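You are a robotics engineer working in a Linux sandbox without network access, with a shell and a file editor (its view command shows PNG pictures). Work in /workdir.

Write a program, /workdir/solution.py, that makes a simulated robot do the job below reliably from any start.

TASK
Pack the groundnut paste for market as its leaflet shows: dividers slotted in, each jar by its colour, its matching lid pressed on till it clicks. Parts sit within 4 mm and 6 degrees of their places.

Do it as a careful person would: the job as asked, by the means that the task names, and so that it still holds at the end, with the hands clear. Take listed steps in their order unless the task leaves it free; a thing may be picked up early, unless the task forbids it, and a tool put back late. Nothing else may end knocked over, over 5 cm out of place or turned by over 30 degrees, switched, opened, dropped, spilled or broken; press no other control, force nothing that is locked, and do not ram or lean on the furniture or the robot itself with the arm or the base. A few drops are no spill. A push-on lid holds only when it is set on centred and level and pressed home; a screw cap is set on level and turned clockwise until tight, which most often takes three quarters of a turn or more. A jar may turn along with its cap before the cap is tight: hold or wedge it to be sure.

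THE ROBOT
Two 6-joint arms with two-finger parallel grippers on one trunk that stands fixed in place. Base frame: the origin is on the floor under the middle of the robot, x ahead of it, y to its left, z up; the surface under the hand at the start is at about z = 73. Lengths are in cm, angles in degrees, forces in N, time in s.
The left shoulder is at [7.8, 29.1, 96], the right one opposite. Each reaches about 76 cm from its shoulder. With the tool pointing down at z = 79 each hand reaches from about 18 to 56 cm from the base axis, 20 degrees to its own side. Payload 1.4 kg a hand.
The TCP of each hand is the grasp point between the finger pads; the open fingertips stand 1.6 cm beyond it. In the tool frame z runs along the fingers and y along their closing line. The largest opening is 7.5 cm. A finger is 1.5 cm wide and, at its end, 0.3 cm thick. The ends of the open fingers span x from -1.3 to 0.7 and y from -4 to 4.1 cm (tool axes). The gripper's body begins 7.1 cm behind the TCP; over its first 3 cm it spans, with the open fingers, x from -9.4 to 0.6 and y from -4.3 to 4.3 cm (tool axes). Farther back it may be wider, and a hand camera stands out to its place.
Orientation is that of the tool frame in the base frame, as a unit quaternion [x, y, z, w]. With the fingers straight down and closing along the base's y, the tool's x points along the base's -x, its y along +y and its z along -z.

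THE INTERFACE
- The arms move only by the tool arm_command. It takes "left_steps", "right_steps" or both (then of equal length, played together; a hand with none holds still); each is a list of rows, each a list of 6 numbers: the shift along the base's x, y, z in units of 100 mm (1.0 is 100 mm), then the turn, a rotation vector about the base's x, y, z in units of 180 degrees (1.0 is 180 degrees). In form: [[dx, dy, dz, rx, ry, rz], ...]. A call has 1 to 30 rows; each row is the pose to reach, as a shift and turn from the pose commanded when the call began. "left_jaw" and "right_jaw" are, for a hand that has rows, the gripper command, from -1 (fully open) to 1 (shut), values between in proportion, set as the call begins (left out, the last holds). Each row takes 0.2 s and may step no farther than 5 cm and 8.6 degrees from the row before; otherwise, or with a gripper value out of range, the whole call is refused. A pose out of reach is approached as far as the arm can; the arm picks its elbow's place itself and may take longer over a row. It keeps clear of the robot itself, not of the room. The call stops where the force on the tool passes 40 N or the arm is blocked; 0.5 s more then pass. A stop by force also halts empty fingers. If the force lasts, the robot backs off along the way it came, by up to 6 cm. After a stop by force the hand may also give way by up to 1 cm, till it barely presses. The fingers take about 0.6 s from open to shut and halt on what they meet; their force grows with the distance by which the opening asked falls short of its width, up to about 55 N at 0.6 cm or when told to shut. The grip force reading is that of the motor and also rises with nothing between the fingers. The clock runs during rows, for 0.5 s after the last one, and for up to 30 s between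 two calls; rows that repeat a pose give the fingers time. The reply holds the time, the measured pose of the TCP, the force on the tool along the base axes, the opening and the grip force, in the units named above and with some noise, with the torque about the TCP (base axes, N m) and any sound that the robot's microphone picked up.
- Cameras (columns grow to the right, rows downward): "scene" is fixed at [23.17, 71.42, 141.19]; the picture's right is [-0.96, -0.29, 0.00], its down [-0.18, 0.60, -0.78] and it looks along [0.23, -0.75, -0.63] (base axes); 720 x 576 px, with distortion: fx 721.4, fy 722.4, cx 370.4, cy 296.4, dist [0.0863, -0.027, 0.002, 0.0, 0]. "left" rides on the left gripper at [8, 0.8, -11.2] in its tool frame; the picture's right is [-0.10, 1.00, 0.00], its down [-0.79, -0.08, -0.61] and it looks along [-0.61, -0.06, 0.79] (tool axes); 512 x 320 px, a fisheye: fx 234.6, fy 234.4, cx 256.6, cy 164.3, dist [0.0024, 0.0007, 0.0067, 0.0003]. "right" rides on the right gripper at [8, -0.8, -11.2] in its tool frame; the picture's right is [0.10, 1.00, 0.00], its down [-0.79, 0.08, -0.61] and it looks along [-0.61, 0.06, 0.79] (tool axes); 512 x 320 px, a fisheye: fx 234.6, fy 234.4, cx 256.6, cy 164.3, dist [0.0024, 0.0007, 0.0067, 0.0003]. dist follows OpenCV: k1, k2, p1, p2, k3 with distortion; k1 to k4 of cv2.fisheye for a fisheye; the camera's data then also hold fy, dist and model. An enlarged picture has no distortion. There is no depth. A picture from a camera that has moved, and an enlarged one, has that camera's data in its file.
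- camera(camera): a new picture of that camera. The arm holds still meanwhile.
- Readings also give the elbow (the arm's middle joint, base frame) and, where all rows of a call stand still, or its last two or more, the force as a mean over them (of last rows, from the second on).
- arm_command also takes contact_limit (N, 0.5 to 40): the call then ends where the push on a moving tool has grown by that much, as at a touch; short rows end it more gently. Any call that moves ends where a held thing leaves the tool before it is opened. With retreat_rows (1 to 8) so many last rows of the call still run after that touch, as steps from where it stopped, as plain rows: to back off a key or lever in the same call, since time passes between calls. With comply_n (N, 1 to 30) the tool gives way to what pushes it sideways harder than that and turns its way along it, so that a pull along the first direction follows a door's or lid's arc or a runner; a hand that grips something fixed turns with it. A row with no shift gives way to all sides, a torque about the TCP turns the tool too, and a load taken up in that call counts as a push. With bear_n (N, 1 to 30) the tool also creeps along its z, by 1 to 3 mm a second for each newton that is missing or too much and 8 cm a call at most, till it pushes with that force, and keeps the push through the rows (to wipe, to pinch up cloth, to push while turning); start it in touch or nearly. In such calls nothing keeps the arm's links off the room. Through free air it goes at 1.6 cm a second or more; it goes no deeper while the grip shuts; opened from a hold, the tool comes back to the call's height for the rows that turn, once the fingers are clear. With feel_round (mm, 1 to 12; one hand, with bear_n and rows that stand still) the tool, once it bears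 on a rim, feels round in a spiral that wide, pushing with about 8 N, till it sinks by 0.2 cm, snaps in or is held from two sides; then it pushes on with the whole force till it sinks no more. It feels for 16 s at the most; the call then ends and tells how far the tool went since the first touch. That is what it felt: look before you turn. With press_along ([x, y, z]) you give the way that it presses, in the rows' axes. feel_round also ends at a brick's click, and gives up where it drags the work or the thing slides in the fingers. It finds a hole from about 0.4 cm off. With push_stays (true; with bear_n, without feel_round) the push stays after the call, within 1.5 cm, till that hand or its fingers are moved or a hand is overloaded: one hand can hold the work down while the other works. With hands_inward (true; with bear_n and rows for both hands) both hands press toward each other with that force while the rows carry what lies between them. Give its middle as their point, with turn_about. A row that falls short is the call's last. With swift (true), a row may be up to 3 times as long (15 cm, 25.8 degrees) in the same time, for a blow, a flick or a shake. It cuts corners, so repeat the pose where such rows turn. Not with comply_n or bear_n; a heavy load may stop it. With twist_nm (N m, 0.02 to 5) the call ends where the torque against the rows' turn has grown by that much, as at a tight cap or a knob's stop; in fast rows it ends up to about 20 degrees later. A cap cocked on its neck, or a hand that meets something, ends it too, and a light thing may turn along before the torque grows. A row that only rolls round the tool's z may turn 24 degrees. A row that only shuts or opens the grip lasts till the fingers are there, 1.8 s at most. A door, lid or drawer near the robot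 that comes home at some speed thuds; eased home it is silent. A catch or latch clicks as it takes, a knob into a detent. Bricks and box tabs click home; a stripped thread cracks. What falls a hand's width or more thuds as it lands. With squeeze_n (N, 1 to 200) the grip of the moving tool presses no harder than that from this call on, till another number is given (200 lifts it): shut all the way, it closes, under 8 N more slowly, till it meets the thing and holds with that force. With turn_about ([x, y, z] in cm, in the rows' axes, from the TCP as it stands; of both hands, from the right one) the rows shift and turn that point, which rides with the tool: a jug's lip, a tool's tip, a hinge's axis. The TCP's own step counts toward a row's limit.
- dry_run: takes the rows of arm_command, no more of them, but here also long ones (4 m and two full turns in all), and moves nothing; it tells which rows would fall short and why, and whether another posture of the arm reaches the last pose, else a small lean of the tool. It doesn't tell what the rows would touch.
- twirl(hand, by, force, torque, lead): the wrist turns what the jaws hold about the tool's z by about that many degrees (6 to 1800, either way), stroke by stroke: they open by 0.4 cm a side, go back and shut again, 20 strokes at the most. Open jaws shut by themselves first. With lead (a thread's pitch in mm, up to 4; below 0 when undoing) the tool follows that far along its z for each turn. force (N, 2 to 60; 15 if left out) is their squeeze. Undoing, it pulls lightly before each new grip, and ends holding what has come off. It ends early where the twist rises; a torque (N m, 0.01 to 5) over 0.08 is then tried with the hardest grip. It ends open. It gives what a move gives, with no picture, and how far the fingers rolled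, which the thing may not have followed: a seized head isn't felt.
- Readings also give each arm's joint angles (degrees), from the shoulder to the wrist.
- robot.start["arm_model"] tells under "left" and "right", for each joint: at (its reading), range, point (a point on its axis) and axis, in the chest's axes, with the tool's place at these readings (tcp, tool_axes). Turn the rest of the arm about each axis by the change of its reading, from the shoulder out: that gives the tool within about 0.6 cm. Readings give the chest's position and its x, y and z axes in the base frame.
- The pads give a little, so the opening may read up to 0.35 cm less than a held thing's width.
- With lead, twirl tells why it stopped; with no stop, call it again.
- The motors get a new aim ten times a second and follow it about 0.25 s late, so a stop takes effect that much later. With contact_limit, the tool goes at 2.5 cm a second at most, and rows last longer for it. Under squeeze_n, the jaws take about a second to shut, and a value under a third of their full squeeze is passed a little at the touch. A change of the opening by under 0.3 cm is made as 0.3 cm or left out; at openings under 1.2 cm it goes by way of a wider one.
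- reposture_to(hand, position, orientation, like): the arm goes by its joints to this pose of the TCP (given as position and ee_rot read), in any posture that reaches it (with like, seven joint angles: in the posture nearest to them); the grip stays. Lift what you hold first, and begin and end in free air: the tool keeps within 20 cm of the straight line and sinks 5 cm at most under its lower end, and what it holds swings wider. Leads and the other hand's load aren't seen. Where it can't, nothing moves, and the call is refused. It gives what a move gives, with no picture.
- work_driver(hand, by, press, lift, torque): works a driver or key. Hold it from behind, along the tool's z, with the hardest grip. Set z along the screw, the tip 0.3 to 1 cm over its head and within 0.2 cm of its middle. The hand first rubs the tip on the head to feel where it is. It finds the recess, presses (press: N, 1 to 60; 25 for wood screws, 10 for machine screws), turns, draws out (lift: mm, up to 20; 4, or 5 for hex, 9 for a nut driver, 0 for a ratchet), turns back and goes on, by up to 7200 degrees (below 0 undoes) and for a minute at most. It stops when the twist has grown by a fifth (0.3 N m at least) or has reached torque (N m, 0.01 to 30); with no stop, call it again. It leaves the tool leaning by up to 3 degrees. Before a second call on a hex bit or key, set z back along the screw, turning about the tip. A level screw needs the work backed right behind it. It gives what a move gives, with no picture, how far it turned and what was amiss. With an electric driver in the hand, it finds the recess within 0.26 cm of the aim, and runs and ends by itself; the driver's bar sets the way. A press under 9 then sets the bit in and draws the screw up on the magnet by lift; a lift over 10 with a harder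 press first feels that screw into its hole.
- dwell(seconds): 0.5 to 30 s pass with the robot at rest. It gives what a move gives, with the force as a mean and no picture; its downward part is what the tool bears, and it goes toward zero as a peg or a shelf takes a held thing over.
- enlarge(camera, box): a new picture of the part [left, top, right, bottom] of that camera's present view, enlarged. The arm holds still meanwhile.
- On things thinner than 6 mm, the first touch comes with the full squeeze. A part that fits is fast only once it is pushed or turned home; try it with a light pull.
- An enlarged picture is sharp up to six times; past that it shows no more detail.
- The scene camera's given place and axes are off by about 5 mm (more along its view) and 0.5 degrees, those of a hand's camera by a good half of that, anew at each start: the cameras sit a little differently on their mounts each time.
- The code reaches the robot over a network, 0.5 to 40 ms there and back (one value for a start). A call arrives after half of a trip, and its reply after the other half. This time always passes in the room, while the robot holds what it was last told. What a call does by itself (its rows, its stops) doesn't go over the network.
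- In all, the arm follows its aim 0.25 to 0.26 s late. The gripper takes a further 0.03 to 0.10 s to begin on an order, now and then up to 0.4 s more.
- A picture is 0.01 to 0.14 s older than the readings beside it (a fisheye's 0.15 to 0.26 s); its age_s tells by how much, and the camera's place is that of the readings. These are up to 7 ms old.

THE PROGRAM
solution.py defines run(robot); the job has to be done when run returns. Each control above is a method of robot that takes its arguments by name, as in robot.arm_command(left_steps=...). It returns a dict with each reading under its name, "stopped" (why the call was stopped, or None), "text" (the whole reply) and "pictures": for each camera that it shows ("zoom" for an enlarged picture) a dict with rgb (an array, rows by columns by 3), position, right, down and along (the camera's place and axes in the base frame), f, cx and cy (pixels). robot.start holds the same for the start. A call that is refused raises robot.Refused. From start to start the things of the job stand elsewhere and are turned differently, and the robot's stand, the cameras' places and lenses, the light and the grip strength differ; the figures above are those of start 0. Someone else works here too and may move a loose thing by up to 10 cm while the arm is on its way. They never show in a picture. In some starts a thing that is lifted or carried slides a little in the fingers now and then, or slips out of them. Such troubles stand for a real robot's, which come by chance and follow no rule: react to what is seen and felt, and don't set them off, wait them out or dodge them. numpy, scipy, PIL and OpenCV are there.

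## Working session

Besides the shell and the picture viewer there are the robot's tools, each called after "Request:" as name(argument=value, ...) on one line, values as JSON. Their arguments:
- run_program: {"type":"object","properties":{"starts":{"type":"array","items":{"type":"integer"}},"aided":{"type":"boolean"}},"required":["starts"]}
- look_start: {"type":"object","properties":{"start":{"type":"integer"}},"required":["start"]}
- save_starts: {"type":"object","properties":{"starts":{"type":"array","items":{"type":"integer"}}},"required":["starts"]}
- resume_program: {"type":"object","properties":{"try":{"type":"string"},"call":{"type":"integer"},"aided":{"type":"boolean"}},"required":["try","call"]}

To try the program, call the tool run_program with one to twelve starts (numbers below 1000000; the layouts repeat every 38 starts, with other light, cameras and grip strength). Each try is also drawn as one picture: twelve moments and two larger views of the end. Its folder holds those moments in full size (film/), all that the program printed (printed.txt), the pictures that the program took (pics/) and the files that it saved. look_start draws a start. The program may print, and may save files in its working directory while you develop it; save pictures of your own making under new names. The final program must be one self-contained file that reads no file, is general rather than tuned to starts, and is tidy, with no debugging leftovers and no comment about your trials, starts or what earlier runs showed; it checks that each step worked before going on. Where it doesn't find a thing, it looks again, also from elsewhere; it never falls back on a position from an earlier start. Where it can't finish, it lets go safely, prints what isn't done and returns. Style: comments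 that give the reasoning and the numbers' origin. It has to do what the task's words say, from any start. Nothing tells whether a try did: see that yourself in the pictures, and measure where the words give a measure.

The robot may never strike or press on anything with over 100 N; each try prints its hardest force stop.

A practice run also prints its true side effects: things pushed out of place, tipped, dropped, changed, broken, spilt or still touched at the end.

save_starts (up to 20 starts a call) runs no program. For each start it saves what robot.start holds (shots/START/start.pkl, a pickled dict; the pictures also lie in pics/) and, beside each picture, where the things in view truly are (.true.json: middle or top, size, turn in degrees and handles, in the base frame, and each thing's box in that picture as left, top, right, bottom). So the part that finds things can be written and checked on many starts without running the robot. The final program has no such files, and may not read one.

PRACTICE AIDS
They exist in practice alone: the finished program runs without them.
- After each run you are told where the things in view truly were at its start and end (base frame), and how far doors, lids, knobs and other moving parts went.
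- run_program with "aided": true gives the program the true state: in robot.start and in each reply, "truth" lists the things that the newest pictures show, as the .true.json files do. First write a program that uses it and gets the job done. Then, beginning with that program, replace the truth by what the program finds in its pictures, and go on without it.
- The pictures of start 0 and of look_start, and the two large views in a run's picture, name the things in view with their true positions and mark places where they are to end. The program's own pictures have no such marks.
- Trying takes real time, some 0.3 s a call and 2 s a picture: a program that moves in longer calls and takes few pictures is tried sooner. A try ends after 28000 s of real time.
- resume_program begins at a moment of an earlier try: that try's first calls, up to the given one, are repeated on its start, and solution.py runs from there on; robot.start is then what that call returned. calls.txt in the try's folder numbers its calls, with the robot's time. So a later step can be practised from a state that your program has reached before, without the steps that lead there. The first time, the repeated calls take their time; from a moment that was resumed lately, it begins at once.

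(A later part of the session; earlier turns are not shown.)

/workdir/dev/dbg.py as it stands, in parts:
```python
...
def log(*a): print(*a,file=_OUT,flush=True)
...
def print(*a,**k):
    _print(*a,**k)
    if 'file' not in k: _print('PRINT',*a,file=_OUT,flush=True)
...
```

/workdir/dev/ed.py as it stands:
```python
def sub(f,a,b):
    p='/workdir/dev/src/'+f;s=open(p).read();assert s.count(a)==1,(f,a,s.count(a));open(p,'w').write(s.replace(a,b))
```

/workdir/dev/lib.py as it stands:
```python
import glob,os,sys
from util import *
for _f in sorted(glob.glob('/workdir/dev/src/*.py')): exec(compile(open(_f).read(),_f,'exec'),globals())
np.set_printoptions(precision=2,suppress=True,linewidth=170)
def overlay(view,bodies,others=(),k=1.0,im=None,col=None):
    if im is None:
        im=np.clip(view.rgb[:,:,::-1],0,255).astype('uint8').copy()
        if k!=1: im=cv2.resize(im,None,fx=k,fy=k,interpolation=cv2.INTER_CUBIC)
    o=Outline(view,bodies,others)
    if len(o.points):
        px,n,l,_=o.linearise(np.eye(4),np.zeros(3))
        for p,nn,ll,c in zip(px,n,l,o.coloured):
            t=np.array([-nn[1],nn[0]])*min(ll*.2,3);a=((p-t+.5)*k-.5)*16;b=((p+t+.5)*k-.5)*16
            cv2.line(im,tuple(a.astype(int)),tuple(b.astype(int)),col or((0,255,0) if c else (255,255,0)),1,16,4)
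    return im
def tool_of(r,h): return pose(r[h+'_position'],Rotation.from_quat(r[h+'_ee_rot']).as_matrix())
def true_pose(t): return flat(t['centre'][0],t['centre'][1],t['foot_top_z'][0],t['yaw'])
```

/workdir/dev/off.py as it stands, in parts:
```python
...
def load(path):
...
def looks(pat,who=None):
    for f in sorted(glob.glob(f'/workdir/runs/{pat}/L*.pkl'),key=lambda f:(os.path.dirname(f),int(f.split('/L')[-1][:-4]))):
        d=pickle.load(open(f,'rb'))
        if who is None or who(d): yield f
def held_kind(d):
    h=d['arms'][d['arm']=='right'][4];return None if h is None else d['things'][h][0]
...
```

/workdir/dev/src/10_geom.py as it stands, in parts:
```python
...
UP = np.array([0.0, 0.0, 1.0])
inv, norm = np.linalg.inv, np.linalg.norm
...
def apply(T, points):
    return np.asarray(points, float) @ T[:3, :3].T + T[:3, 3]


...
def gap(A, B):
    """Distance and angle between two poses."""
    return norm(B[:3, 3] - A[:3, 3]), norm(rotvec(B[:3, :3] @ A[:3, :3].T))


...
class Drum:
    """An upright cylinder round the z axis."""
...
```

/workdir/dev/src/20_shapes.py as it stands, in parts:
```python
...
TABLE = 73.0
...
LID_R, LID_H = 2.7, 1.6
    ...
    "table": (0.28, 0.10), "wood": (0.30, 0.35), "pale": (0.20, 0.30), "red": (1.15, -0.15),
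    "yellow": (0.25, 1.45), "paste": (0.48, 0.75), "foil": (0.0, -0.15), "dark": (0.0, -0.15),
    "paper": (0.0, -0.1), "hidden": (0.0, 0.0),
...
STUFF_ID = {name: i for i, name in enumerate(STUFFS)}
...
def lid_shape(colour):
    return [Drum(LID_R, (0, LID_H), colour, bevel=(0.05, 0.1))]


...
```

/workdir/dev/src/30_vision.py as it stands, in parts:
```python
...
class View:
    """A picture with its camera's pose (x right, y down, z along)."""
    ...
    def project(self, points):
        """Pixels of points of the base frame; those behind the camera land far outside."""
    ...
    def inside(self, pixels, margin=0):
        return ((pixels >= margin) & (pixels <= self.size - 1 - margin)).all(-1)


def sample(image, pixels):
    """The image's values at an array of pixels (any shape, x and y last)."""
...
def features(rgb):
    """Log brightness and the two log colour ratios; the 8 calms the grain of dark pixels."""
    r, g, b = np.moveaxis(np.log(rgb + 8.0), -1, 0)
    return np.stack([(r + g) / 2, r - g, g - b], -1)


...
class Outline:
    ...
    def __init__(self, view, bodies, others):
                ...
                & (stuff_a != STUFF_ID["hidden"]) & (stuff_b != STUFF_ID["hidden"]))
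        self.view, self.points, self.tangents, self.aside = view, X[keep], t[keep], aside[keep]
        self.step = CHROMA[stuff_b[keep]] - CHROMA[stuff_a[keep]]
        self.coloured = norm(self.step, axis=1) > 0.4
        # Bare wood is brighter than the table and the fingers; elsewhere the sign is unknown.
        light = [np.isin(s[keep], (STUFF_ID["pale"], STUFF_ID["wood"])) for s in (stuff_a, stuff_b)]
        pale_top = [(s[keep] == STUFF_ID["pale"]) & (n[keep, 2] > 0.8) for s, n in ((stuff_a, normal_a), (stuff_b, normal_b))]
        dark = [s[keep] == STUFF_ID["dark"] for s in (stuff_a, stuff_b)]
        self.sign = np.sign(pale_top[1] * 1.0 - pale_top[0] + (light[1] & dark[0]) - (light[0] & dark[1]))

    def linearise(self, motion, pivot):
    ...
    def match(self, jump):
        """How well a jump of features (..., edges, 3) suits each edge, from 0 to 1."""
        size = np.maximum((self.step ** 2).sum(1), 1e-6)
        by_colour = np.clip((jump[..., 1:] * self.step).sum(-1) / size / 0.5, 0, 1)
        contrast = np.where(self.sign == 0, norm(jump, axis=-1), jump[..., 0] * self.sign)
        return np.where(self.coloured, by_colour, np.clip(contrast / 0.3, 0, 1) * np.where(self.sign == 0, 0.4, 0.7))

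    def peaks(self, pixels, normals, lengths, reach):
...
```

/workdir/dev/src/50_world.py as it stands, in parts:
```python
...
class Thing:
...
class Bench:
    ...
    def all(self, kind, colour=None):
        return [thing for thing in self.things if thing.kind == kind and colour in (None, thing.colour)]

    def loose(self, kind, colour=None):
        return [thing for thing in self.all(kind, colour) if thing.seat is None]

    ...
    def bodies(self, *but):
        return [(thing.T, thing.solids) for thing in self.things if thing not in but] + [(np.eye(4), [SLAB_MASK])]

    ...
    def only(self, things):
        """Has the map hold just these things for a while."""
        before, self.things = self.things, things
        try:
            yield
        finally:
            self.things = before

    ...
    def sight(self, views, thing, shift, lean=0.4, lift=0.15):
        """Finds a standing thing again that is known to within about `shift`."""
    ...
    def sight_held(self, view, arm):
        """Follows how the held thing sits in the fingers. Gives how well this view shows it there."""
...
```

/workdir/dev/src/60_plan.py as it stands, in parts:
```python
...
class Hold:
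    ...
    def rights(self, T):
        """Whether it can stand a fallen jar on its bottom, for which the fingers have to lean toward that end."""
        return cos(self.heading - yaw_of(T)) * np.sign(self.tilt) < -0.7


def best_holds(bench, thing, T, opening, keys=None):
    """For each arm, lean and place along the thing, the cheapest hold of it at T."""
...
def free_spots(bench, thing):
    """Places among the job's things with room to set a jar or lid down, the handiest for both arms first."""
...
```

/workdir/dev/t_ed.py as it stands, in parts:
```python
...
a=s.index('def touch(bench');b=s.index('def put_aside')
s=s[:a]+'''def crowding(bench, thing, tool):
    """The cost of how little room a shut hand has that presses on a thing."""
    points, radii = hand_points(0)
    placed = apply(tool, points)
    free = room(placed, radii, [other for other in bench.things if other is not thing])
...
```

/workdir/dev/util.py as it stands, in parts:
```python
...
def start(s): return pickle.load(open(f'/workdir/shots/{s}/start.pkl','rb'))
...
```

View /workdir/dev/v/a.png

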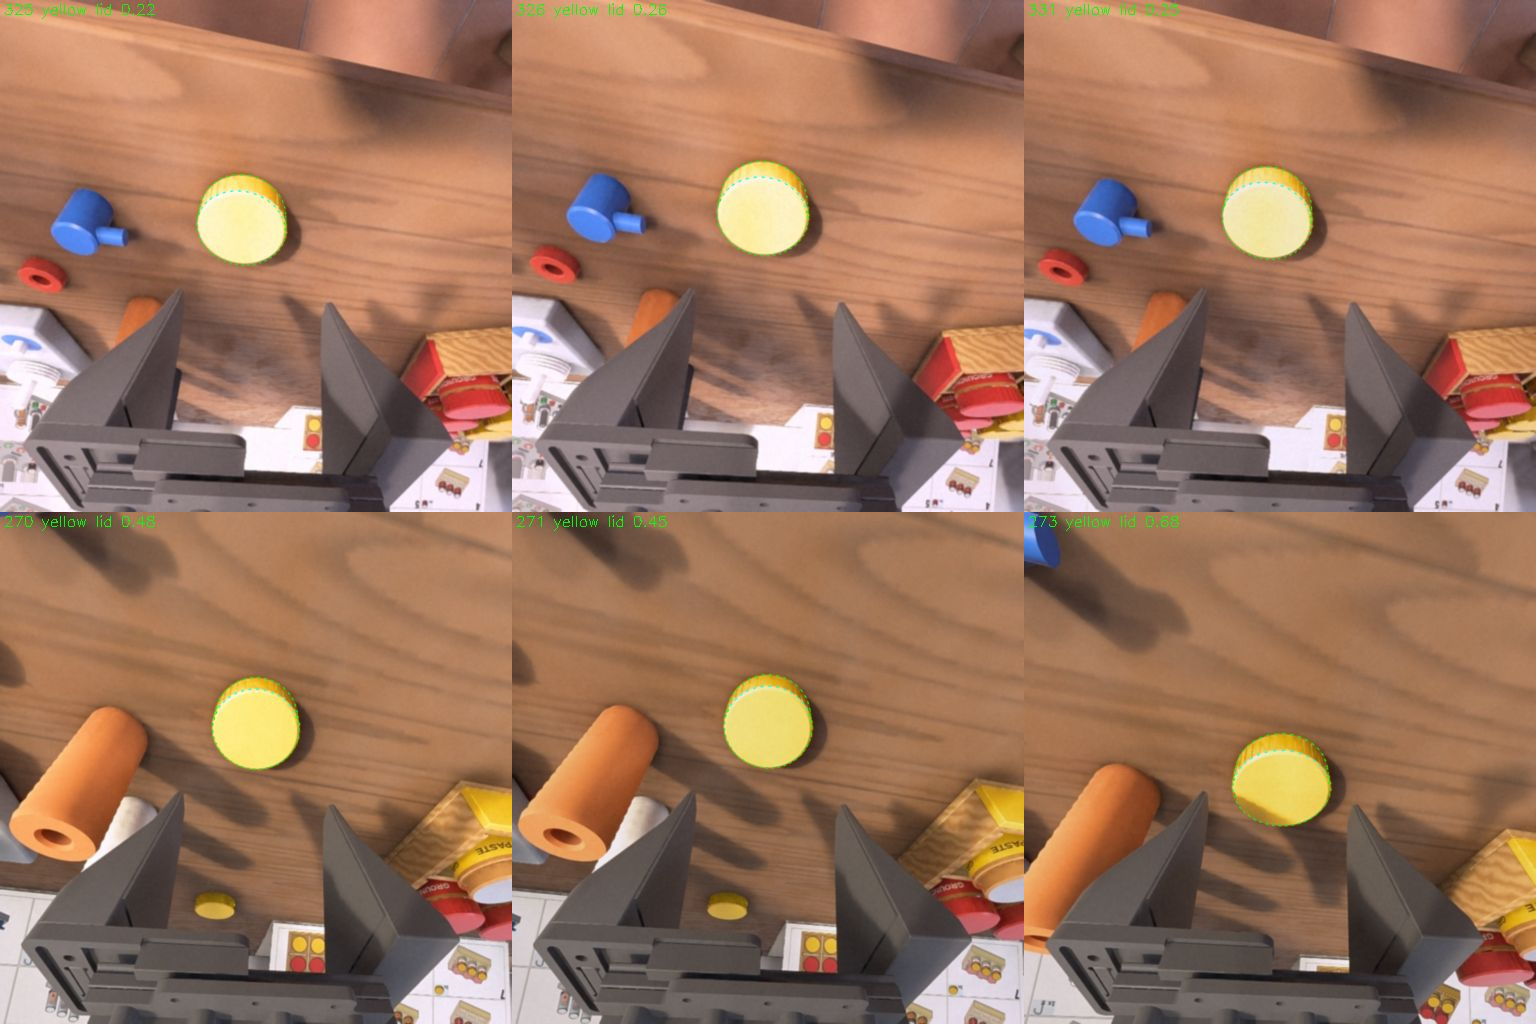

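```bash
cd /workdir/dev; cat > t_st.py <<'E'
import glob,re,collections,numpy as np
C=collections.Counter();N=collections.Counter();S=collections.defaultdict(list);runs=0
for f in sorted(glob.glob('/workdir/runs/0[2-5]*/log.txt')):
    L=open(f).read().split('\n')
    if not any(l.startswith('map') for l in L): continue
    runs+=1;cur=None;ev=[]
    for l in L:
        if l.startswith('PLAN'):
            cur=re.match(r'PLAN (.*?) \[',l);cur=cur and cur[1]
            if cur: N[cur.split()[-1]]+=1
        if 'SOUND/STOP' in l and 'left the tool' in l: C[cur.split()[-1]]+=1;ev.append(cur)
        m=re.match(r'\s+\[\d+\] (red|yellow) lid score ([\d.]+)',l)
        if m: S[m[1]].append((float(m[2]),f.split('/')[3],l.split()[0]))
    if ev: print(f.split('/')[3],ev)
print(runs,C,N)
for k,v in S.items(): print(k,len(v),np.percentile([x[0] for x in v],[1,2,5,10,25,50]))
E
python3 t_st.py; sed -n '/call 320/,$p' ../runs/055_start154/log.txt | grep -v "crate[012]" | cut -c1-170 | head -60
```

```text
029_start9 ['fix']
033_start25 ['red jar']
038_start6 ['red jar']
039_start20 ['red jar']
046_start21 ['yellow jar']
047_start20 ['yellow jar']
049_start107 ['fix']
049_start91 ['yellow jar', 'stand up']
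050_start5 ['yellow jar']
051_start132 ['yellow jar']
051_start138 ['yellow jar']
051_start147 ['red jar']
055_start154 ['red jar', 'stand up fallen', 'stand up fallen', 'stand up fallen']
055_start170 ['yellow jar']
055_start178 ['short divider']
125 Counter({'jar': 12, 'fallen': 3, 'fix': 2, 'up': 1, 'divider': 1}) Counter({'jar': 666, 'lid': 571, 'divider': 373, 'fix': 261, 'drag': 41, 'crate': 41, 'fallen': 37, 'rack': 28, 'shift': 14, 'fetch': 12, 'inverted': 4, 'up': 2})
red 1238 [0.3974 0.57   0.68   0.73   0.79   0.85  ]
yellow 1549 [0.   0.   0.51 0.57 0.68 0.76]
  SOUND/STOP [] stopped in row 9 (left hand): the held thing left the tool; the commanded pose is now the measured one 639.8 call 320
PRINT Trouble: the left arm was stopped: stopped in row 9 (left hand): the held thing left the tool; the commanded pose is now the measured one.
TROUBLE the left arm was stopped: stopped in row 9 (left hand): the held thing left the tool; the commanded pose is now the measured one [('travel', 1443), ('glide', 954)
    [120] red jar score 0.30 n 17 z 2.4 [ 0.39  0.81  0.   -0.26  0.98  2.63]
  places red jar 11.8j15(47,17) 4.7j9(71,16) 0.1f1(62,5) 0.0f1(59,1)
    [121] size jar 0 score 0.15 n 101 z 2.2 [ 0.   -0.9  -0.45 -0.46 -0.65 -0.78]
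    [122] size inverted 0 score 0.22 n 69 z 1.4 [ 0.    1.    0.03  0.69 -0.64 -0.21]
    [123] size fallen 0 score 0.63 n 186 z 2.2 [  0.     0.52 -11.85   0.82   0.07  -0.21]
    [124] size fallen 180 score 0.57 n 150 z 2.1 [  0.    -0.44 -11.36   0.73  -0.23  -0.16]
PLAN stand up fallen [62.91  5.01 72.79] [ 80.37 350.37   0.     3.32] left 44 call 394
    [125] red jar on its side score 0.69 n 85 z 1.2 [-0.15  0.03  0.17  0.19 -0.01  0.41]
    [126] red jar score 0.67 n 159 z 1.1 [-0.2  -0.14  0.    0.41 -0.35  0.18]
    [127] yellow jar score 0.00 n 0 z 0.0 [0. 0. 0. 0. 0. 0.]
    [128] yellow jar score 0.61 n 122 z 0.7 [-0.12 -0.01  0.    0.22  0.38  0.08]
    [129] red jar on its side score 0.71 n 86 z 0.7 [-0.21  0.03 -0.09 -0.03 -0.13  0.05]
    [130] red jar on its side score 0.73 n 72 z 0.5 [-0.02  0.01 -0.03  0.02 -0.09 -0.03]
  take miss [-0.07 -0.05 -0.07]
  grip 6.16
    [131] held red jar on its side score 0.70 n 60 z 1.2 [ 0.   -0.03  0.   -0.01  0.03 -0.08]
    [132] size jar 0 score 0.17 n 94 z 1.4 [ 0.   -1.19  0.02 -0.45 -0.38 -0.43]
    [133] size inverted 0 score 0.16 n 53 z 1.0 [ 0.   -0.34  0.02 -0.6  -0.5   0.11]
    [134] size fallen 0 score 0.56 n 196 z 1.0 [ 0.    0.    0.08 -0.55  0.36 -0.25]
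    [135] size fallen 180 score 0.49 n 128 z 0.9 [ 0.    0.   -0.02 -0.55  0.01 -0.22]
PLAN stand up fallen [51.33  5.56 72.75] [ 89.86 269.86   0.     1.65] left 36 call 423
    [136] red jar on its side score 0.48 n 104 z 1.1 [-0.01  0.   -0.27  0.01  0.15  0.37]
    [137] red jar score 0.53 n 29 z 0.5 [-0.05 -0.04  0.    0.31 -0.01  0.09]
    [138] yellow jar score 0.60 n 152 z 1.0 [-0.26  0.21  0.    0.16 -0.31  0.14]
    [139] yellow jar score 0.65 n 19 z 0.6 [-0.05  0.03  0.   -0.01  0.44  0.03]
    [140] red jar on its side score 0.39 n 95 z 0.5 [-0.03 -0.    0.07 -0.04 -0.11  0.04]
    [141] red jar on its side score 0.47 n 79 z 0.7 [ 0.02 -0.   -0.83 -0.04 -0.17 -0.12]
  take miss [-0.2  -0.26 -0.34]
  grip 5.3
    [142] held red jar on its side score 0.56 n 71 z 1.6 [ 0.    0.53  0.   -0.11 -0.03 -0.05]
    [143] size jar 0 score 0.16 n 109 z 2.0 [ 0.    1.13 -0.38  0.15 -1.25 -0.46]
    [144] size inverted 0 score 0.15 n 59 z 2.6 [ 0.   -0.42 -0.01  1.73 -1.16 -0.11]
    [145] size fallen 0 score 0.53 n 211 z 1.7 [ 0.   -1.   -1.6  -0.17 -1.24 -0.21]
    [146] size fallen 180 score 0.47 n 138 z 1.7 [ 0.   -0.43 -1.21  0.18 -1.22 -0.2 ]
PLAN stand up fallen [51.76  4.2  72.79] [178.53 358.53   0.7    1.13] left 36 call 451
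    [147] red jar on its side score 0.58 n 118 z 1.5 [ 0.    0.11 -0.18 -0.07 -0.25  0.51]
    [148] red jar score 0.72 n 90 z 1.0 [-0.27 -0.14  0.    0.15 -0.43  0.05]
    [149] yellow jar score 0.52 n 54 z 0.6 [-0.02  0.03  0.    0.12 -0.43  0.06]
    [150] yellow jar score 0.68 n 153 z 0.9 [-0.05 -0.2   0.    0.19 -0.48 -0.07]
    [151] red jar on its side score 0.58 n 108 z 0.4 [ 0.   -0.01 -0.22 -0.1  -0.01  0.01]
    [152] red jar on its side score 0.53 n 39 z 1.2 [ 0.    0.18  0.71  0.36  0.09 -0.23]
  take miss [ 0.14  0.12 -0.48]
    [153] red jar on its side score 0.44 n 19 z 0.5 [-0.01  0.08  0.06  0.05  0.07 -0.01]
  take miss [ 0.12 -0.04  0.21]
  grip 5.33
    [154] held red jar on its side score 0.46 n 57 z 1.5 [ 0.    0.55  0.   -0.06 -0.02 -0.09]
    [155] size jar 0 score 0.15 n 104 z 1.8 [ 0.    1.    0.1   0.13 -1.08 -0.44]
    [156] size inverted 0 score 0.15 n 59 z 2.2 [ 0.    0.1   0.02  1.56 -0.83  0.12]
    [157] size fallen 0 score 0.56 n 217 z 1.4 [ 0.   -0.96 -2.29 -0.3  -0.86 -0.19]
    [158] size fallen 180 score 0.47 n 135 z 1.2 [ 0.   -0.51 -1.84  0.06 -0.86 -0.18]
PLAN stand up fallen [51.76  4.43 72.81] [177.87 357.87   0.     0.62] left 36 call 484
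    [159] red jar on its side score 0.60 n 119 z 1.5 [ 0.    0.06 -0.45 -0.05 -0.3   0.51]
    [160] red jar score 0.72 n 84 z 0.4 [-0.14 -0.11  0.   -0.01 -0.02  0.  ]
    [161] yellow jar score 0.53 n 59 z 0.5 [-0.17  0.08  0.   -0.04 -0.04  0.02]
    [162] yellow jar score 0.66 n 154 z 0.5 [-0.04 -0.18  0.   -0.01 -0.02  0.01]
    [163] red jar on its side score 0.56 n 107 z 0.3 [ 0.   -0.   -0.03 -0.06 -0.01 -0.04]
    [164] red jar on its side score 0.52 n 40 z 1.0 [ 0.01  0.24  0.04  0.11 -0.01 -0.1 ]
```

```bash
cd /workdir/dev; cat off.py; cat drop2.py; cat ed.py; ls ../runs/055_start177/pics | tail -4; python3 - <<'E'
import json,glob
d=json.load(open('/workdir/shots/2/pics/000_scene.true.json'))
L=d['things'] if isinstance(d,dict) else d
print([t['name'] for t in L]); print(L[0])
E
```

```text
from lib import *
import pickle,json
def note(*a):
    if len(a)>1 and isinstance(a[1],Fit): FITS.append(a)
import lib;lib.note=note;FITS=[]
SEATS=[s for x in STEPS for s in x[2]]
_P={}
def pic(run,at):
    if run not in _P: _P[run]=[(f,json.load(open(f))) for f in glob.glob(f'{run}/pics/*_zoom.json')]
    f,p=min(_P[run],key=lambda e:norm(e[1]['position']-at));return dict(p,rgb=cv2.imread(f[:-4]+'png')[:,:,::-1])
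def load(path):
    d=pickle.load(open(path,'rb'));b=Bench.__new__(Bench);b.state=d['state'];b.cov=d['cov'];b.zone=d['zone'];b.arms=[];b.failures=[];b.blanks=[];b.home=d['home'][0] if isinstance(d['home'],list) else d['home']
    b.things=[Thing(k,T,c) for k,T,c,_,_ in d['things']];b.crate=b.all('crate')[0]
    for t,(_,_,_,c,s) in zip(b.things,d['things']): t.carrier=None if c is None else b.things[c];t.seat=None if s is None else SEATS[s]
    for i,(name,x) in enumerate(zip(('left','right'),d['arms'])):
        a=Arm.__new__(Arm);a.name=name;a.side=1-2*i;a.offsets=b.state[6*i:6*i+6];(a.rest,a.unsure,a.mount,a.given_mount,h,a.grip,ho)=x
        a.joints=a.rest;a.opening=7.5;a.views=[];a.held=None if h is None else b.things[h];a.hold=ho and Hold(ho[0],(a,ho[1],ho[2]),ho[3]);b.arms.append(a)
    if 'arm' not in d: return b
    a=b.arms[d['arm']=='right'];a.joints=d['joints'];a.opening=d['opening']
    v=View(pic(os.path.dirname(path),(forward(a.side,a.joints)@a.given_mount)[:3,3]));v.joints=d['joints'];a.place(v)
    return b,a,v,d
def looks(pat,who=None):
    for f in sorted(glob.glob(f'/workdir/runs/{pat}/L*.pkl'),key=lambda f:(os.path.dirname(f),int(f.split('/L')[-1][:-4]))):
        d=pickle.load(open(f,'rb'))
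        if who is None or who(d): yield f
def held_kind(d):
    h=d['arms'][d['arm']=='right'][4];return None if h is None else d['things'][h][0]
def true_of(d,kind,p):
    return min((t for t in d['truth'] if kind in t['name'] and 'rack' not in t['name']),key=lambda t:norm(t['centre']-p),default=None)
def true_crate(d):
    t=true_of(d,'crate',np.zeros(3));return t and flat(*t['centre'][:2],t['foot_top_z'][0],t['yaw'])

# ---- drop harness (development only)
del STEPS[4:]
_rng=np.random.default_rng(int(time.time()*1000)%100000);_DROPS=[0];_travel=travel;_armed=[False]
_take=take
def take(bench,thing,hold):
    _take(bench,thing,hold);_armed[0]=thing.kind=='jar' and _DROPS[0]<7 and _rng.random()<0.6
def travel(arm,goal,**o):
    if not(_armed[0] and arm.held): return _travel(arm,goal,**o)
    _armed[0]=False;_DROPS[0]+=1
    P=[];g=arm.glide;arm.glide=lambda poses,**k:P.extend(poses);_travel(arm,goal);del arm.glide
    path=arm.rows(P,2.5);k=min(int(_rng.integers(3,8)),len(path)-2);mode=_rng.choice([0,0,1,1])
    if mode:
        T=forward(arm.side,path[k]+arm.offsets);a=_rng.uniform(25,75);ax=toward(_rng.uniform(0,360))
        for s in (1,.8,.6,.4,.2,0):
            G=raised(twist(np.r_[ax*a*s,0,0,0],T[:3,3]),2*s)
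            if arm.slack(G)>3 and lowest(arm,G)>CRUISE-1: break
        arm.play(path[:k]);arm.glide([G]);rest=[arm.rest]*6
    else: arm.play(path[:k]);rest=path[k:]+path[-1:]*3;s=a=0
    log('TROUBLE DROP',_DROPS[0],arm.held,arm.tool[:3,3].round(),'lean',round(a*s))
    try: arm.play(rest,opening=6.3)
    except Stopped: pass
    arm.jaws(7.5,rows=8)
    raise Stopped('dropped')
_find=find_again
def find_again(b,t):
    try:_find(b,t)
    finally:
        C=inv(b.crate.T)
        log('TROUBLE found',[f'{x.kind[0]}{x.T[:3,3].round()}' for x in b.things if x.colour==t.colour and x.kind!='lid' and x.seat is None],'true',[(q['centre'][0],q['centre'][1],q['centre'][2],q['tilt']) for q in _truth() if 'paste jar' in q['name'] and (q['tilt']>5 or min(abs(q['centre'][2]-z) for z in(76.1,76.9))>.15)])
def sub(f,a,b):
    p='/workdir/dev/src/'+f;s=open(p).read();assert s.count(a)==1,(f,a,s.count(a));open(p,'w').write(s.replace(a,b))
994_left.json
994_left.png
996_scene.json
996_scene.png
['market crate', 'long divider', 'short divider', 'short divider', 'smooth paste jar', 'smooth paste jar', 'smooth paste jar', 'crunchy paste jar', 'crunchy paste jar', 'crunchy paste jar', 'jar lid', 'jar lid', 'jar lid', 'jar lid', 'jar lid', 'jar lid']
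{'name': 'market crate', 'centre': [55.8, -10.1, 75.3], 'size': [21.4, 14.8, 4.6], 'yaw': -89.0, 'tilt': 0, 'foot_top_z': [73.0, 77.6], 'box': [294, 216, 472, 349]}
```

```bash
cd /workdir/dev; cat lib.py | head -20; cat > t_gl.py <<'E'
# colours on the tops of lids and dividers, and on the table, in logged zoom pictures
from off import *
import random
random.seed(1)
R={'yellow':[],'red':[],'pale':[],'wood':[]}
for run in sorted(glob.glob('/workdir/runs/05[15]_*')+glob.glob('/workdir/runs/04[69]_*')):
    fs=[f for f in looks(os.path.basename(run),lambda d:d['who'][0]=='look' and d['who'][1]=='grip')]
    for f in fs[::2]:
        try: b,a,v,d=load(f)
        except Exception as e: continue
        for t in b.things:
            if t.kind=='lid' and gap(t.T,a.tool)[0]<9 and t.seat is None:
                p=v.project(apply(t.T,[(0,0,LID_H)]))
                if v.inside(p,10).all(): R[t.colour].append((*sample(v.rgb,p)[0],run[-12:],f.split('/')[-1]))
pickle.dump(R,open('v/gl.pkl','wb'))
for k in('yellow','red'):
    X=np.array([r[:3] for r in R[k]]);F=features(X);key=F[:,2] if k=='yellow' else F[:,1];o=np.argsort(key)
    print(k,len(X))
    for i in list(o[:40:2])+list(o[40::len(o)//8]): print(X[i].round(),F[i].round(2),R[k][i][3:])
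E
python3 t_gl.py 2>&1 | tail -62
```

```text
import glob,os,sys
from util import *
for _f in sorted(glob.glob('/workdir/dev/src/*.py')): exec(compile(open(_f).read(),_f,'exec'),globals())
np.set_printoptions(precision=2,suppress=True,linewidth=170)
def overlay(view,bodies,others=(),k=1.0,im=None,col=None):
    if im is None:
        im=np.clip(view.rgb[:,:,::-1],0,255).astype('uint8').copy()
        if k!=1: im=cv2.resize(im,None,fx=k,fy=k,interpolation=cv2.INTER_CUBIC)
    o=Outline(view,bodies,others)
    if len(o.points):
        px,n,l,_=o.linearise(np.eye(4),np.zeros(3))
        for p,nn,ll,c in zip(px,n,l,o.coloured):
            t=np.array([-nn[1],nn[0]])*min(ll*.2,3);a=((p-t+.5)*k-.5)*16;b=((p+t+.5)*k-.5)*16
            cv2.line(im,tuple(a.astype(int)),tuple(b.astype(int)),col or((0,255,0) if c else (255,255,0)),1,16,4)
    return im
def tool_of(r,h): return pose(r[h+'_position'],Rotation.from_quat(r[h+'_ee_rot']).as_matrix())
def true_pose(t): return flat(t['centre'][0],t['centre'][1],t['foot_top_z'][0],t['yaw'])
yellow 213
[157.  46.  45.] [4.55 1.11 0.03] ('051_start116', 'L770.pkl')
[254. 255. 206.] [ 5.57 -0.    0.2 ] ('055_start177', 'L1066.pkl')
[179. 147. 116.] [5.14 0.19 0.22] ('051_start129', 'L709.pkl')
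[245. 232. 182.] [5.51 0.05 0.23] ('055_start177', 'L1443.pkl')
[155. 130. 100.] [5.01 0.17 0.24] ('055_start167', 'L690.pkl')
[146. 119.  89.] [4.94 0.19 0.27] ('049_start112', 'L703.pkl')
[185. 149. 108.] [5.16 0.21 0.3 ] ('055_start170', 'L688.pkl')
[162. 125.  89.] [5.01 0.25 0.31] ('051_start116', 'L856.pkl')
[178. 147. 104.] [5.13 0.18 0.32] ('055_start165', 'L733.pkl')
[191. 153. 102.] [5.19 0.21 0.38] ('055_start176', 'L695.pkl')
[164. 131.  85.] [5.04 0.22 0.4 ] ('049_start109', 'L788.pkl')
[215. 172. 110.] [5.3  0.21 0.42] ('051_start129', 'L600.pkl')
[206. 160. 100.] [5.25 0.24 0.44] ('055_start170', 'L681.pkl')
[140. 108.  65.] [4.87 0.24 0.47] ('/046_start28', 'L641.pkl')
[244. 231. 139.] [5.5  0.05 0.49] ('051_start129', 'L791.pkl')
[186. 148.  86.] [5.16 0.22 0.5 ] ('049_start112', 'L711.pkl')
[179. 132.  75.] [5.09 0.29 0.52] ('051_start116', 'L849.pkl')
[156. 122.  67.] [4.98 0.23 0.55] ('051_start132', 'L690.pkl')
[172. 137.  73.] [5.09 0.21 0.58] ('051_start147', 'L771.pkl')
[234. 215. 115.] [5.45 0.08 0.59] ('055_start188', 'L691.pkl')
[252. 224. 120.] [5.5  0.11 0.6 ] ('/046_start30', 'L557.pkl')
[207. 173.  76.] [5.28 0.17 0.77] ('051_start139', 'L719.pkl')
[188. 148.  58.] [5.16 0.23 0.86] ('055_start176', 'L754.pkl')
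[173. 139.  50.] [5.1  0.21 0.93] ('055_start174', 'L655.pkl')
[183. 137.  45.] [5.12 0.27 1.  ] ('055_start189', 'L608.pkl')
[224. 182.  57.] [5.35 0.2  1.08] ('/046_start21', 'L652.pkl')
[244. 201.  53.] [5.44 0.19 1.24] ('055_start183', 'L757.pkl')
red 173
[151. 113.  93.] [4.93 0.27 0.19] ('051_start151', 'L501.pkl')
[165. 103. 109.] [ 4.93  0.44 -0.05] ('051_start129', 'L600.pkl')
[158.  91.  93.] [ 4.85  0.52 -0.02] ('051_start147', 'L604.pkl')
[140.  77.  83.] [ 4.72  0.56 -0.07] ('055_start174', 'L482.pkl')
[202. 105. 110.] [ 5.04  0.62 -0.05] ('055_start165', 'L526.pkl')
[149.  75.  83.] [ 4.74  0.64 -0.09] ('/046_start29', 'L512.pkl')
[145.  72.  75.] [ 4.71  0.65 -0.03] ('049_start107', 'L520.pkl')
[227. 112. 103.] [5.12 0.67 0.08] ('051_start150', 'L583.pkl')
[166.  79.  86.] [ 4.81  0.69 -0.08] ('051_start139', 'L567.pkl')
[230. 111. 104.] [5.13 0.69 0.07] ('051_start150', 'L591.pkl')
[159.  74.  73.] [4.76 0.7  0.01] ('051_start116', 'L682.pkl')
[139.  64.  68.] [ 4.64  0.71 -0.04] ('051_start151', 'L509.pkl')
[203.  95.  96.] [ 4.99  0.72 -0.01] ('051_start140', 'L641.pkl')
[162.  74.  77.] [ 4.77  0.72 -0.03] ('/049_start82', 'L541.pkl')
[166.  76.  83.] [ 4.8   0.73 -0.08] ('/046_start21', 'L489.pkl')
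[177.  80.  85.] [ 4.85  0.74 -0.05] ('055_start176', 'L607.pkl')
[243. 109. 107.] [5.14 0.77 0.02] ('055_start177', 'L599.pkl')
[125.  54.  58.] [ 4.51  0.77 -0.07] ('055_start183', 'L570.pkl')
[206.  90.  99.] [ 4.98  0.78 -0.09] ('055_start165', 'L587.pkl')
[198.  85.  89.] [ 4.93  0.79 -0.04] ('055_start170', 'L523.pkl')
[172.  73.  73.] [4.79 0.8  0.  ] ('051_start129', 'L549.pkl')
[151.  58.  60.] [ 4.63  0.87 -0.02] ('/049_start85', 'L642.pkl')
[154.  56.  56.] [ 4.62  0.93 -0.01] ('055_start185', 'L517.pkl')
[211.  76.  78.] [ 4.91  0.96 -0.03] ('055_start170', 'L632.pkl')
[196.  67.  65.] [4.82 0.99 0.03] ('051_start138', 'L534.pkl')
[226.  76.  69.] [4.94 1.03 0.08] ('055_start188', 'L472.pkl')
[236.  73.  69.] [4.94 1.1  0.05] ('049_start109', 'L648.pkl')
```

```bash
cd /workdir/dev; cat > t_g2.py <<'E'
from off import *
ims=[]
for r,f in [('051_start129','L709'),('055_start167','L690'),('055_start170','L688'),('051_start129','L600'),('051_start129','L791'),('055_start177','L1066')]:
    b,a,v,d=load(f'/workdir/runs/{r}/{f}.pkl');t=min(b.loose('lid'),key=lambda t:gap(t.T,a.tool)[0])
    im=overlay(v,[(t.T,t.solids)],b.bodies(t));p=v.project(t.T[:3,3]+UP).astype(int);p=np.clip(p,110,400)
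    ims.append(cv2.resize(im[p[1]-110:p[1]+110,p[0]-110:p[0]+110],(330,330)))
cv2.imwrite('v/a.png',np.vstack([np.hstack(ims[:3]),np.hstack(ims[3:])]))
E
python3 t_g2.py
```

```text
(no output)
```

View /workdir/dev/v/a.png

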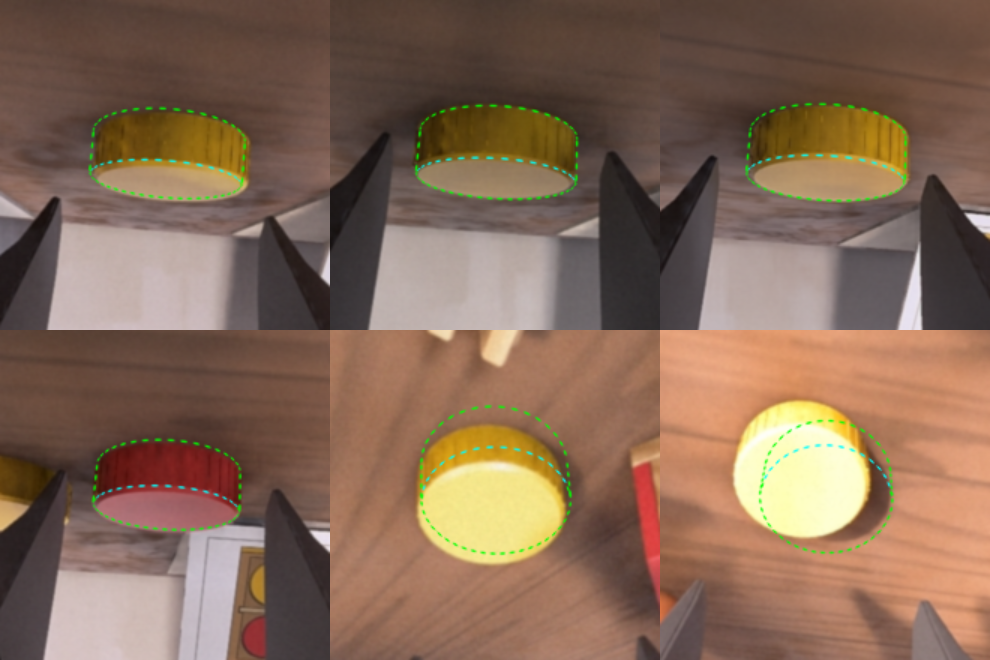

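```bash
cd /workdir/dev; cat > t_g3.py <<'E'
from off import *
out={}
for run in sorted(glob.glob('/workdir/runs/055_*')+glob.glob('/workdir/runs/051_*')):
    for f in looks(os.path.basename(run),lambda d:(d['who'][0]=='look' and d['who'][1]=='grip') or held_kind(d)=='lid'):
        d=pickle.load(open(f,'rb'))
        if not any(t[0]=='lid' and t[2]=='yellow' for t in d['things']) or any(t[0]=='lid' and t[2]=='red' for t in d['things']): continue
        b,a,v,d=load(f);FITS.clear()
        try:
            if a.held: b.sight_held(v,a);t=a.held
            else:
                t=min(b.loose('lid'),key=lambda t:gap(t.T,a.tool)[0]);b.sight([v],t,0.8)
        except Lost: pass
        out[f]=(bool(a.held),FITS[-1][1].score,t.T[:3,3])
pickle.dump(out,open(sys.argv[1],'wb'))
E
python3 t_g3.py v/g_old.pkl
cat > t_ed.py <<'E'
from ed import sub
sub('30_vision.py','''        self.sign = np.sign(pale_top[1] * 1.0 - pale_top[0] + (light[1] & dark[0]) - (light[0] & dark[1]))
''','''        # A yellow lid's top loses its colour where it mirrors the lamp, but is then far brighter than the table.
        shiny = [(s[keep] == STUFF_ID["gloss"]) & (other[keep] == STUFF_ID["table"]) for s, other in ((stuff_a, stuff_b), (stuff_b, stuff_a))]
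        self.shiny = shiny[0] | shiny[1]
        self.sign = np.sign((pale_top[1] | shiny[1]) * 1.0 - (pale_top[0] | shiny[0]) + (light[1] & dark[0]) - (light[0] & dark[1]))
''')
sub('30_vision.py','''        return np.where(self.coloured, by_colour, np.clip(contrast / 0.3, 0, 1) * np.where(self.sign == 0, 0.4, 0.7))
''','''        by_light = np.clip(contrast / 0.3, 0, 1) * np.where(self.sign == 0, 0.4, 0.7)
        return np.where(self.coloured, np.maximum(by_colour, by_light * self.shiny), by_light)
''')
sub('20_shapes.py','''"yellow": (0.25, 1.45), "paste"''','''"yellow": (0.25, 1.45), "gloss": (0.2, 1.1), "paste"''')
sub('20_shapes.py','''    return [Drum(LID_R, (0, LID_H), colour, bevel=(0.05, 0.1))]
''','''    return [Drum(LID_R, (0, LID_H), colour, "gloss" if colour == "yellow" else colour, bevel=(0.05, 0.1))]
''')
E
python3 t_ed.py; python3 t_g3.py v/g_new.pkl; python3 - <<'E'
import pickle,numpy as np
np.set_printoptions(precision=2,suppress=True)
A,B=(pickle.load(open(f'/workdir/dev/v/g_{k}.pkl','rb')) for k in('old','new'))
for held in(False,True):
    K=[k for k in A if A[k][0]==held]
    print(held,len(K),np.percentile([A[k][1] for k in K],[1,5,10,25,50]),np.percentile([B[k][1] for k in K],[1,5,10,25,50]),np.percentile([np.linalg.norm(A[k][2]-B[k][2]) for k in K],[50,90,97,99,100]))
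    for k in K:
        if np.linalg.norm(A[k][2]-B[k][2])>.15 and 'start177' not in k: print('  ',k[14:],round(A[k][1],2),round(B[k][1],2),B[k][2]-A[k][2])
E
```

```text
False 272 [0.23 0.38 0.54 0.65 0.76] [0.5  0.61 0.7  0.76 0.85] [0.01 0.03 1.19 1.25 1.33]
   055_start185/L803.pkl 0.41 0.5 [ 0.01  0.14 -0.07]
True 374 [0.34 0.52 0.58 0.65 0.75] [0.38 0.55 0.61 0.72 0.81] [0.   0.01 0.18 0.38 0.82]
   051_start129/L728.pkl 0.46 0.5 [-0.11 -0.12 -0.04]
   051_start129/L857.pkl 0.62 0.75 [ 0.06 -0.15 -0.29]
   051_start132/L801.pkl 0.64 0.86 [-0.16 -0.08  0.04]
   051_start138/L670.pkl 0.6 0.71 [-0.44 -0.14  0.41]
   051_start138/L689.pkl 0.66 0.58 [ 0.74  0.18 -0.31]
   051_start138/L865.pkl 0.66 0.68 [-0.14 -0.14  0.06]
   051_start150/L755.pkl 0.65 0.74 [-0.48 -0.03  0.12]
   051_start151/L674.pkl 0.61 0.73 [-0.26  0.17  0.35]
   055_start165/L740.pkl 0.62 0.85 [ 0.26  0.02 -0.08]
   055_start174/L625.pkl 0.52 0.6 [0.04 0.01 0.22]
   055_start174/L631.pkl 0.64 0.63 [ 0.01  0.06 -0.17]
   055_start185/L863.pkl 0.67 0.69 [ 0.13 -0.04 -0.11]
   055_start189/L618.pkl 0.57 0.72 [-0.01  0.21 -0.23]
   055_start189/L668.pkl 0.61 0.67 [ 0.03  0.12 -0.33]
```

```bash
cd /workdir/dev; cat > t_g2.py <<'E'
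from off import *
ims=[];A,B=(pickle.load(open(f'/workdir/dev/v/g_{k}.pkl','rb')) for k in('old','new'))
for f in '051_start138/L689 051_start138/L670 051_start150/L755 051_start151/L674 055_start189/L668 055_start165/L740 051_start129/L857 055_start189/L618'.split():
    f=f'/workdir/runs/{f}.pkl';b,a,v,d=load(f);t=a.held;T=t.T.copy();im=None
    for D,col in((A,(0,0,255)),(B,(0,255,0))):
        T[:3,3]=D[f][2];im=overlay(v,[(T,t.solids)],[],im=im,col=col)
    p=v.project(t.T[:3,3]+UP).astype(int);p=np.clip(p,110,400)
    ims.append(cv2.resize(im[p[1]-110:p[1]+110,p[0]-110:p[0]+110],(350,350)))
cv2.imwrite('v/a.png',np.vstack([np.hstack(ims[:4]),np.hstack(ims[4:])]))
E
python3 t_g2.py
```

```text
(no output)
```

View /workdir/dev/v/a.png

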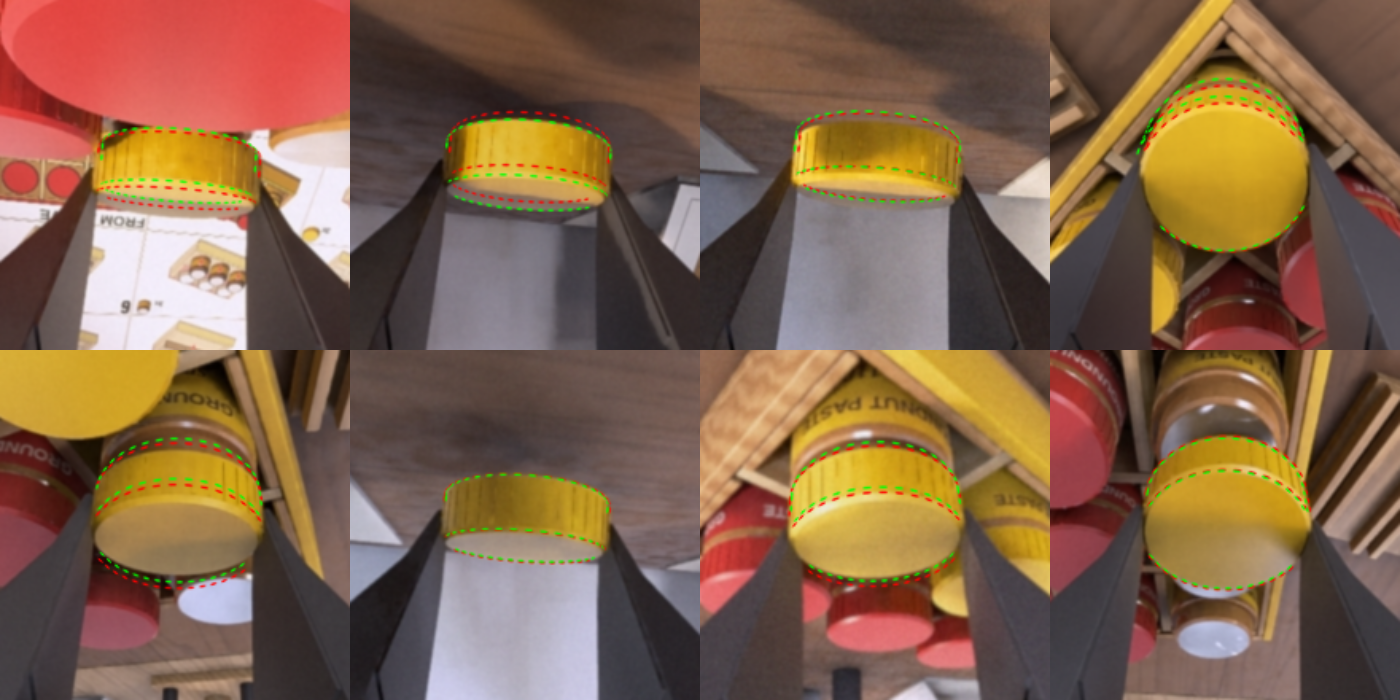

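```bash
cd /workdir/dev; ls ../runs/055_start154/film | tr '\n' ' '; python3 - <<'E'
import cv2,glob,numpy as np
ims=[]
for r in('154','178'):
    im=cv2.imread(f'/workdir/runs/055_start{r}/film.png');print(im.shape)
    h=im.shape[0];ims.append(im[int(h*.58):])
o=np.vstack(ims);cv2.imwrite('v/a.png',o)
E
```

```text
00_0s.png 01_53s.png 02_145s.png 03_266s.png 04_405s.png 05_631s.png 06_1012s.png 07_1252s.png 08_1501s.png 09_1852s.png 10_2279s.png 11_2772s.png (1000, 1280, 3)
(1000, 1280, 3)
```

View /workdir/dev/v/a.png

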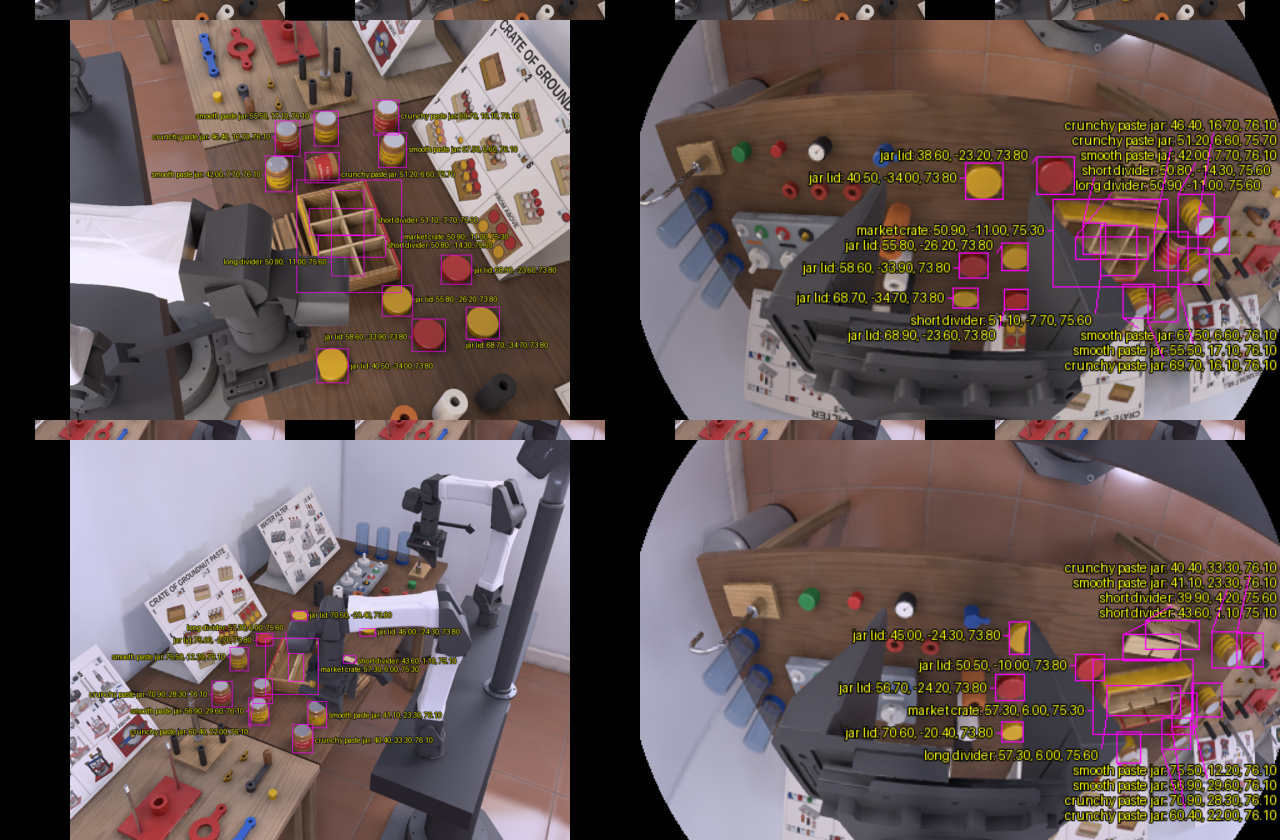

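```bash
cd /workdir/dev; cat > t_su.py <<'E'
from off import *
b=load('/workdir/runs/055_start154/s484.pkl');jar=b.all('fallen')[0]
print([(str(t),t.T[:2,3].round().tolist()) for t in b.things if t.kind in('leaflet','rack','crate')])
takes=best_holds(b,jar,jar.T,7.5)
print(sorted({(k[0].name,k[1],round(h.cost,1)) for k,h in takes.items() if h.rights(jar.T) and k[2]==0}))
after=Thing('jar',jar.T,'red')
with b.only([t for t in b.things if t is not jar]):
    for spot in free_spots(b,jar):
        H=best_holds(b,after,spot,7.5,[(a,t,0.0) for a in b.arms for t in(-45,-37,-29,37,45,53)])
        print(spot[:2,3],[(k[0].name[0],k[1],round(h.cost,1)) for k,h in H.items()])
E
python3 t_su.py; cat > t_edge.py <<'E'
# table's near edge relative to the leaflet and things, from the hand pictures at the start
from off import *
import json
ims=[]
for s in (2,22,26,7):
    st=pickle.load(open(f'/workdir/shots/{s}/start.pkl','rb'));v=View(st['pictures']['scene'])
    G=np.dstack(np.meshgrid(np.arange(90,0,-.25),np.arange(60,-60,-.25),[TABLE],indexing='ij'))
    im=sample(v.rgb,v.project(G))[:,:,::-1].astype('uint8').copy()
    for x in(20,30,40): cv2.line(im,(0,int((90-x)*4)),(480,int((90-x)*4)),(0,255,0),1)
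    ims.append(im)
cv2.imwrite('v/a.png',np.vstack([np.hstack(ims[:2]),np.hstack(ims[2:])]))
E
python3 t_edge.py
```

```text
[('crate', [52.0, -11.0]), ('leaflet', [76.0, -6.0]), ('rack', [38.0, -7.0])]
[('left', 20, np.float64(1.4)), ('left', 28, np.float64(1.0)), ('left', 36, np.float64(0.6)), ('right', 28, np.float64(1.1)), ('right', 36, np.float64(0.7))]
[51.6  5.6] [('l', 37, np.float64(1.8)), ('l', 45, np.float64(2.9)), ('l', 53, np.float64(4.0)), ('r', 37, np.float64(1.8)), ('r', 45, np.float64(2.9)), ('r', 53, np.float64(4.2))]
[56.4  7.2] [('l', 37, np.float64(1.8)), ('l', 45, np.float64(3.3)), ('l', 53, np.float64(6.0)), ('r', 37, np.float64(2.7)), ('r', 45, np.float64(2.9))]
[61.2  8.8] [('l', 37, np.float64(1.8)), ('l', 45, np.float64(3.3)), ('l', 53, np.float64(5.5)), ('r', 53, np.float64(5.4))]
[64.4 -0.8] [('l', 45, np.float64(3.6)), ('l', 53, np.float64(4.0)), ('r', 45, np.float64(2.9)), ('r', 53, np.float64(7.1))]
[64.4 -7.2] [('l', 53, np.float64(5.5)), ('r', 37, np.float64(2.8)), ('r', 45, np.float64(2.9))]
[ 64.4 -13.6] [('r', 37, np.float64(1.8)), ('r', 45, np.float64(2.9)), ('r', 53, np.float64(4.4))]
[69.2 -2.4] []
[ 46.8 -28. ] [('r', -45, np.float64(8.1)), ('r', -37, np.float64(6.8)), ('r', -29, np.float64(2.5)), ('r', 37, np.float64(1.8)), ('r', 45, np.float64(2.9)), ('r', 53, np.float64(4.0))]
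[69.2 -8.8] [('r', 45, np.float64(5.1))]
[ 69.2 -15.2] [('r', 45, np.float64(2.9)), ('r', 53, np.float64(4.3))]
[ 50.  -32.8] [('r', -45, np.float64(11.9)), ('r', -37, np.float64(10.1)), ('r', -29, np.float64(2.5)), ('r', 37, np.float64(2.4)), ('r', 45, np.float64(3.3)), ('r', 53, np.float64(4.3))]
```

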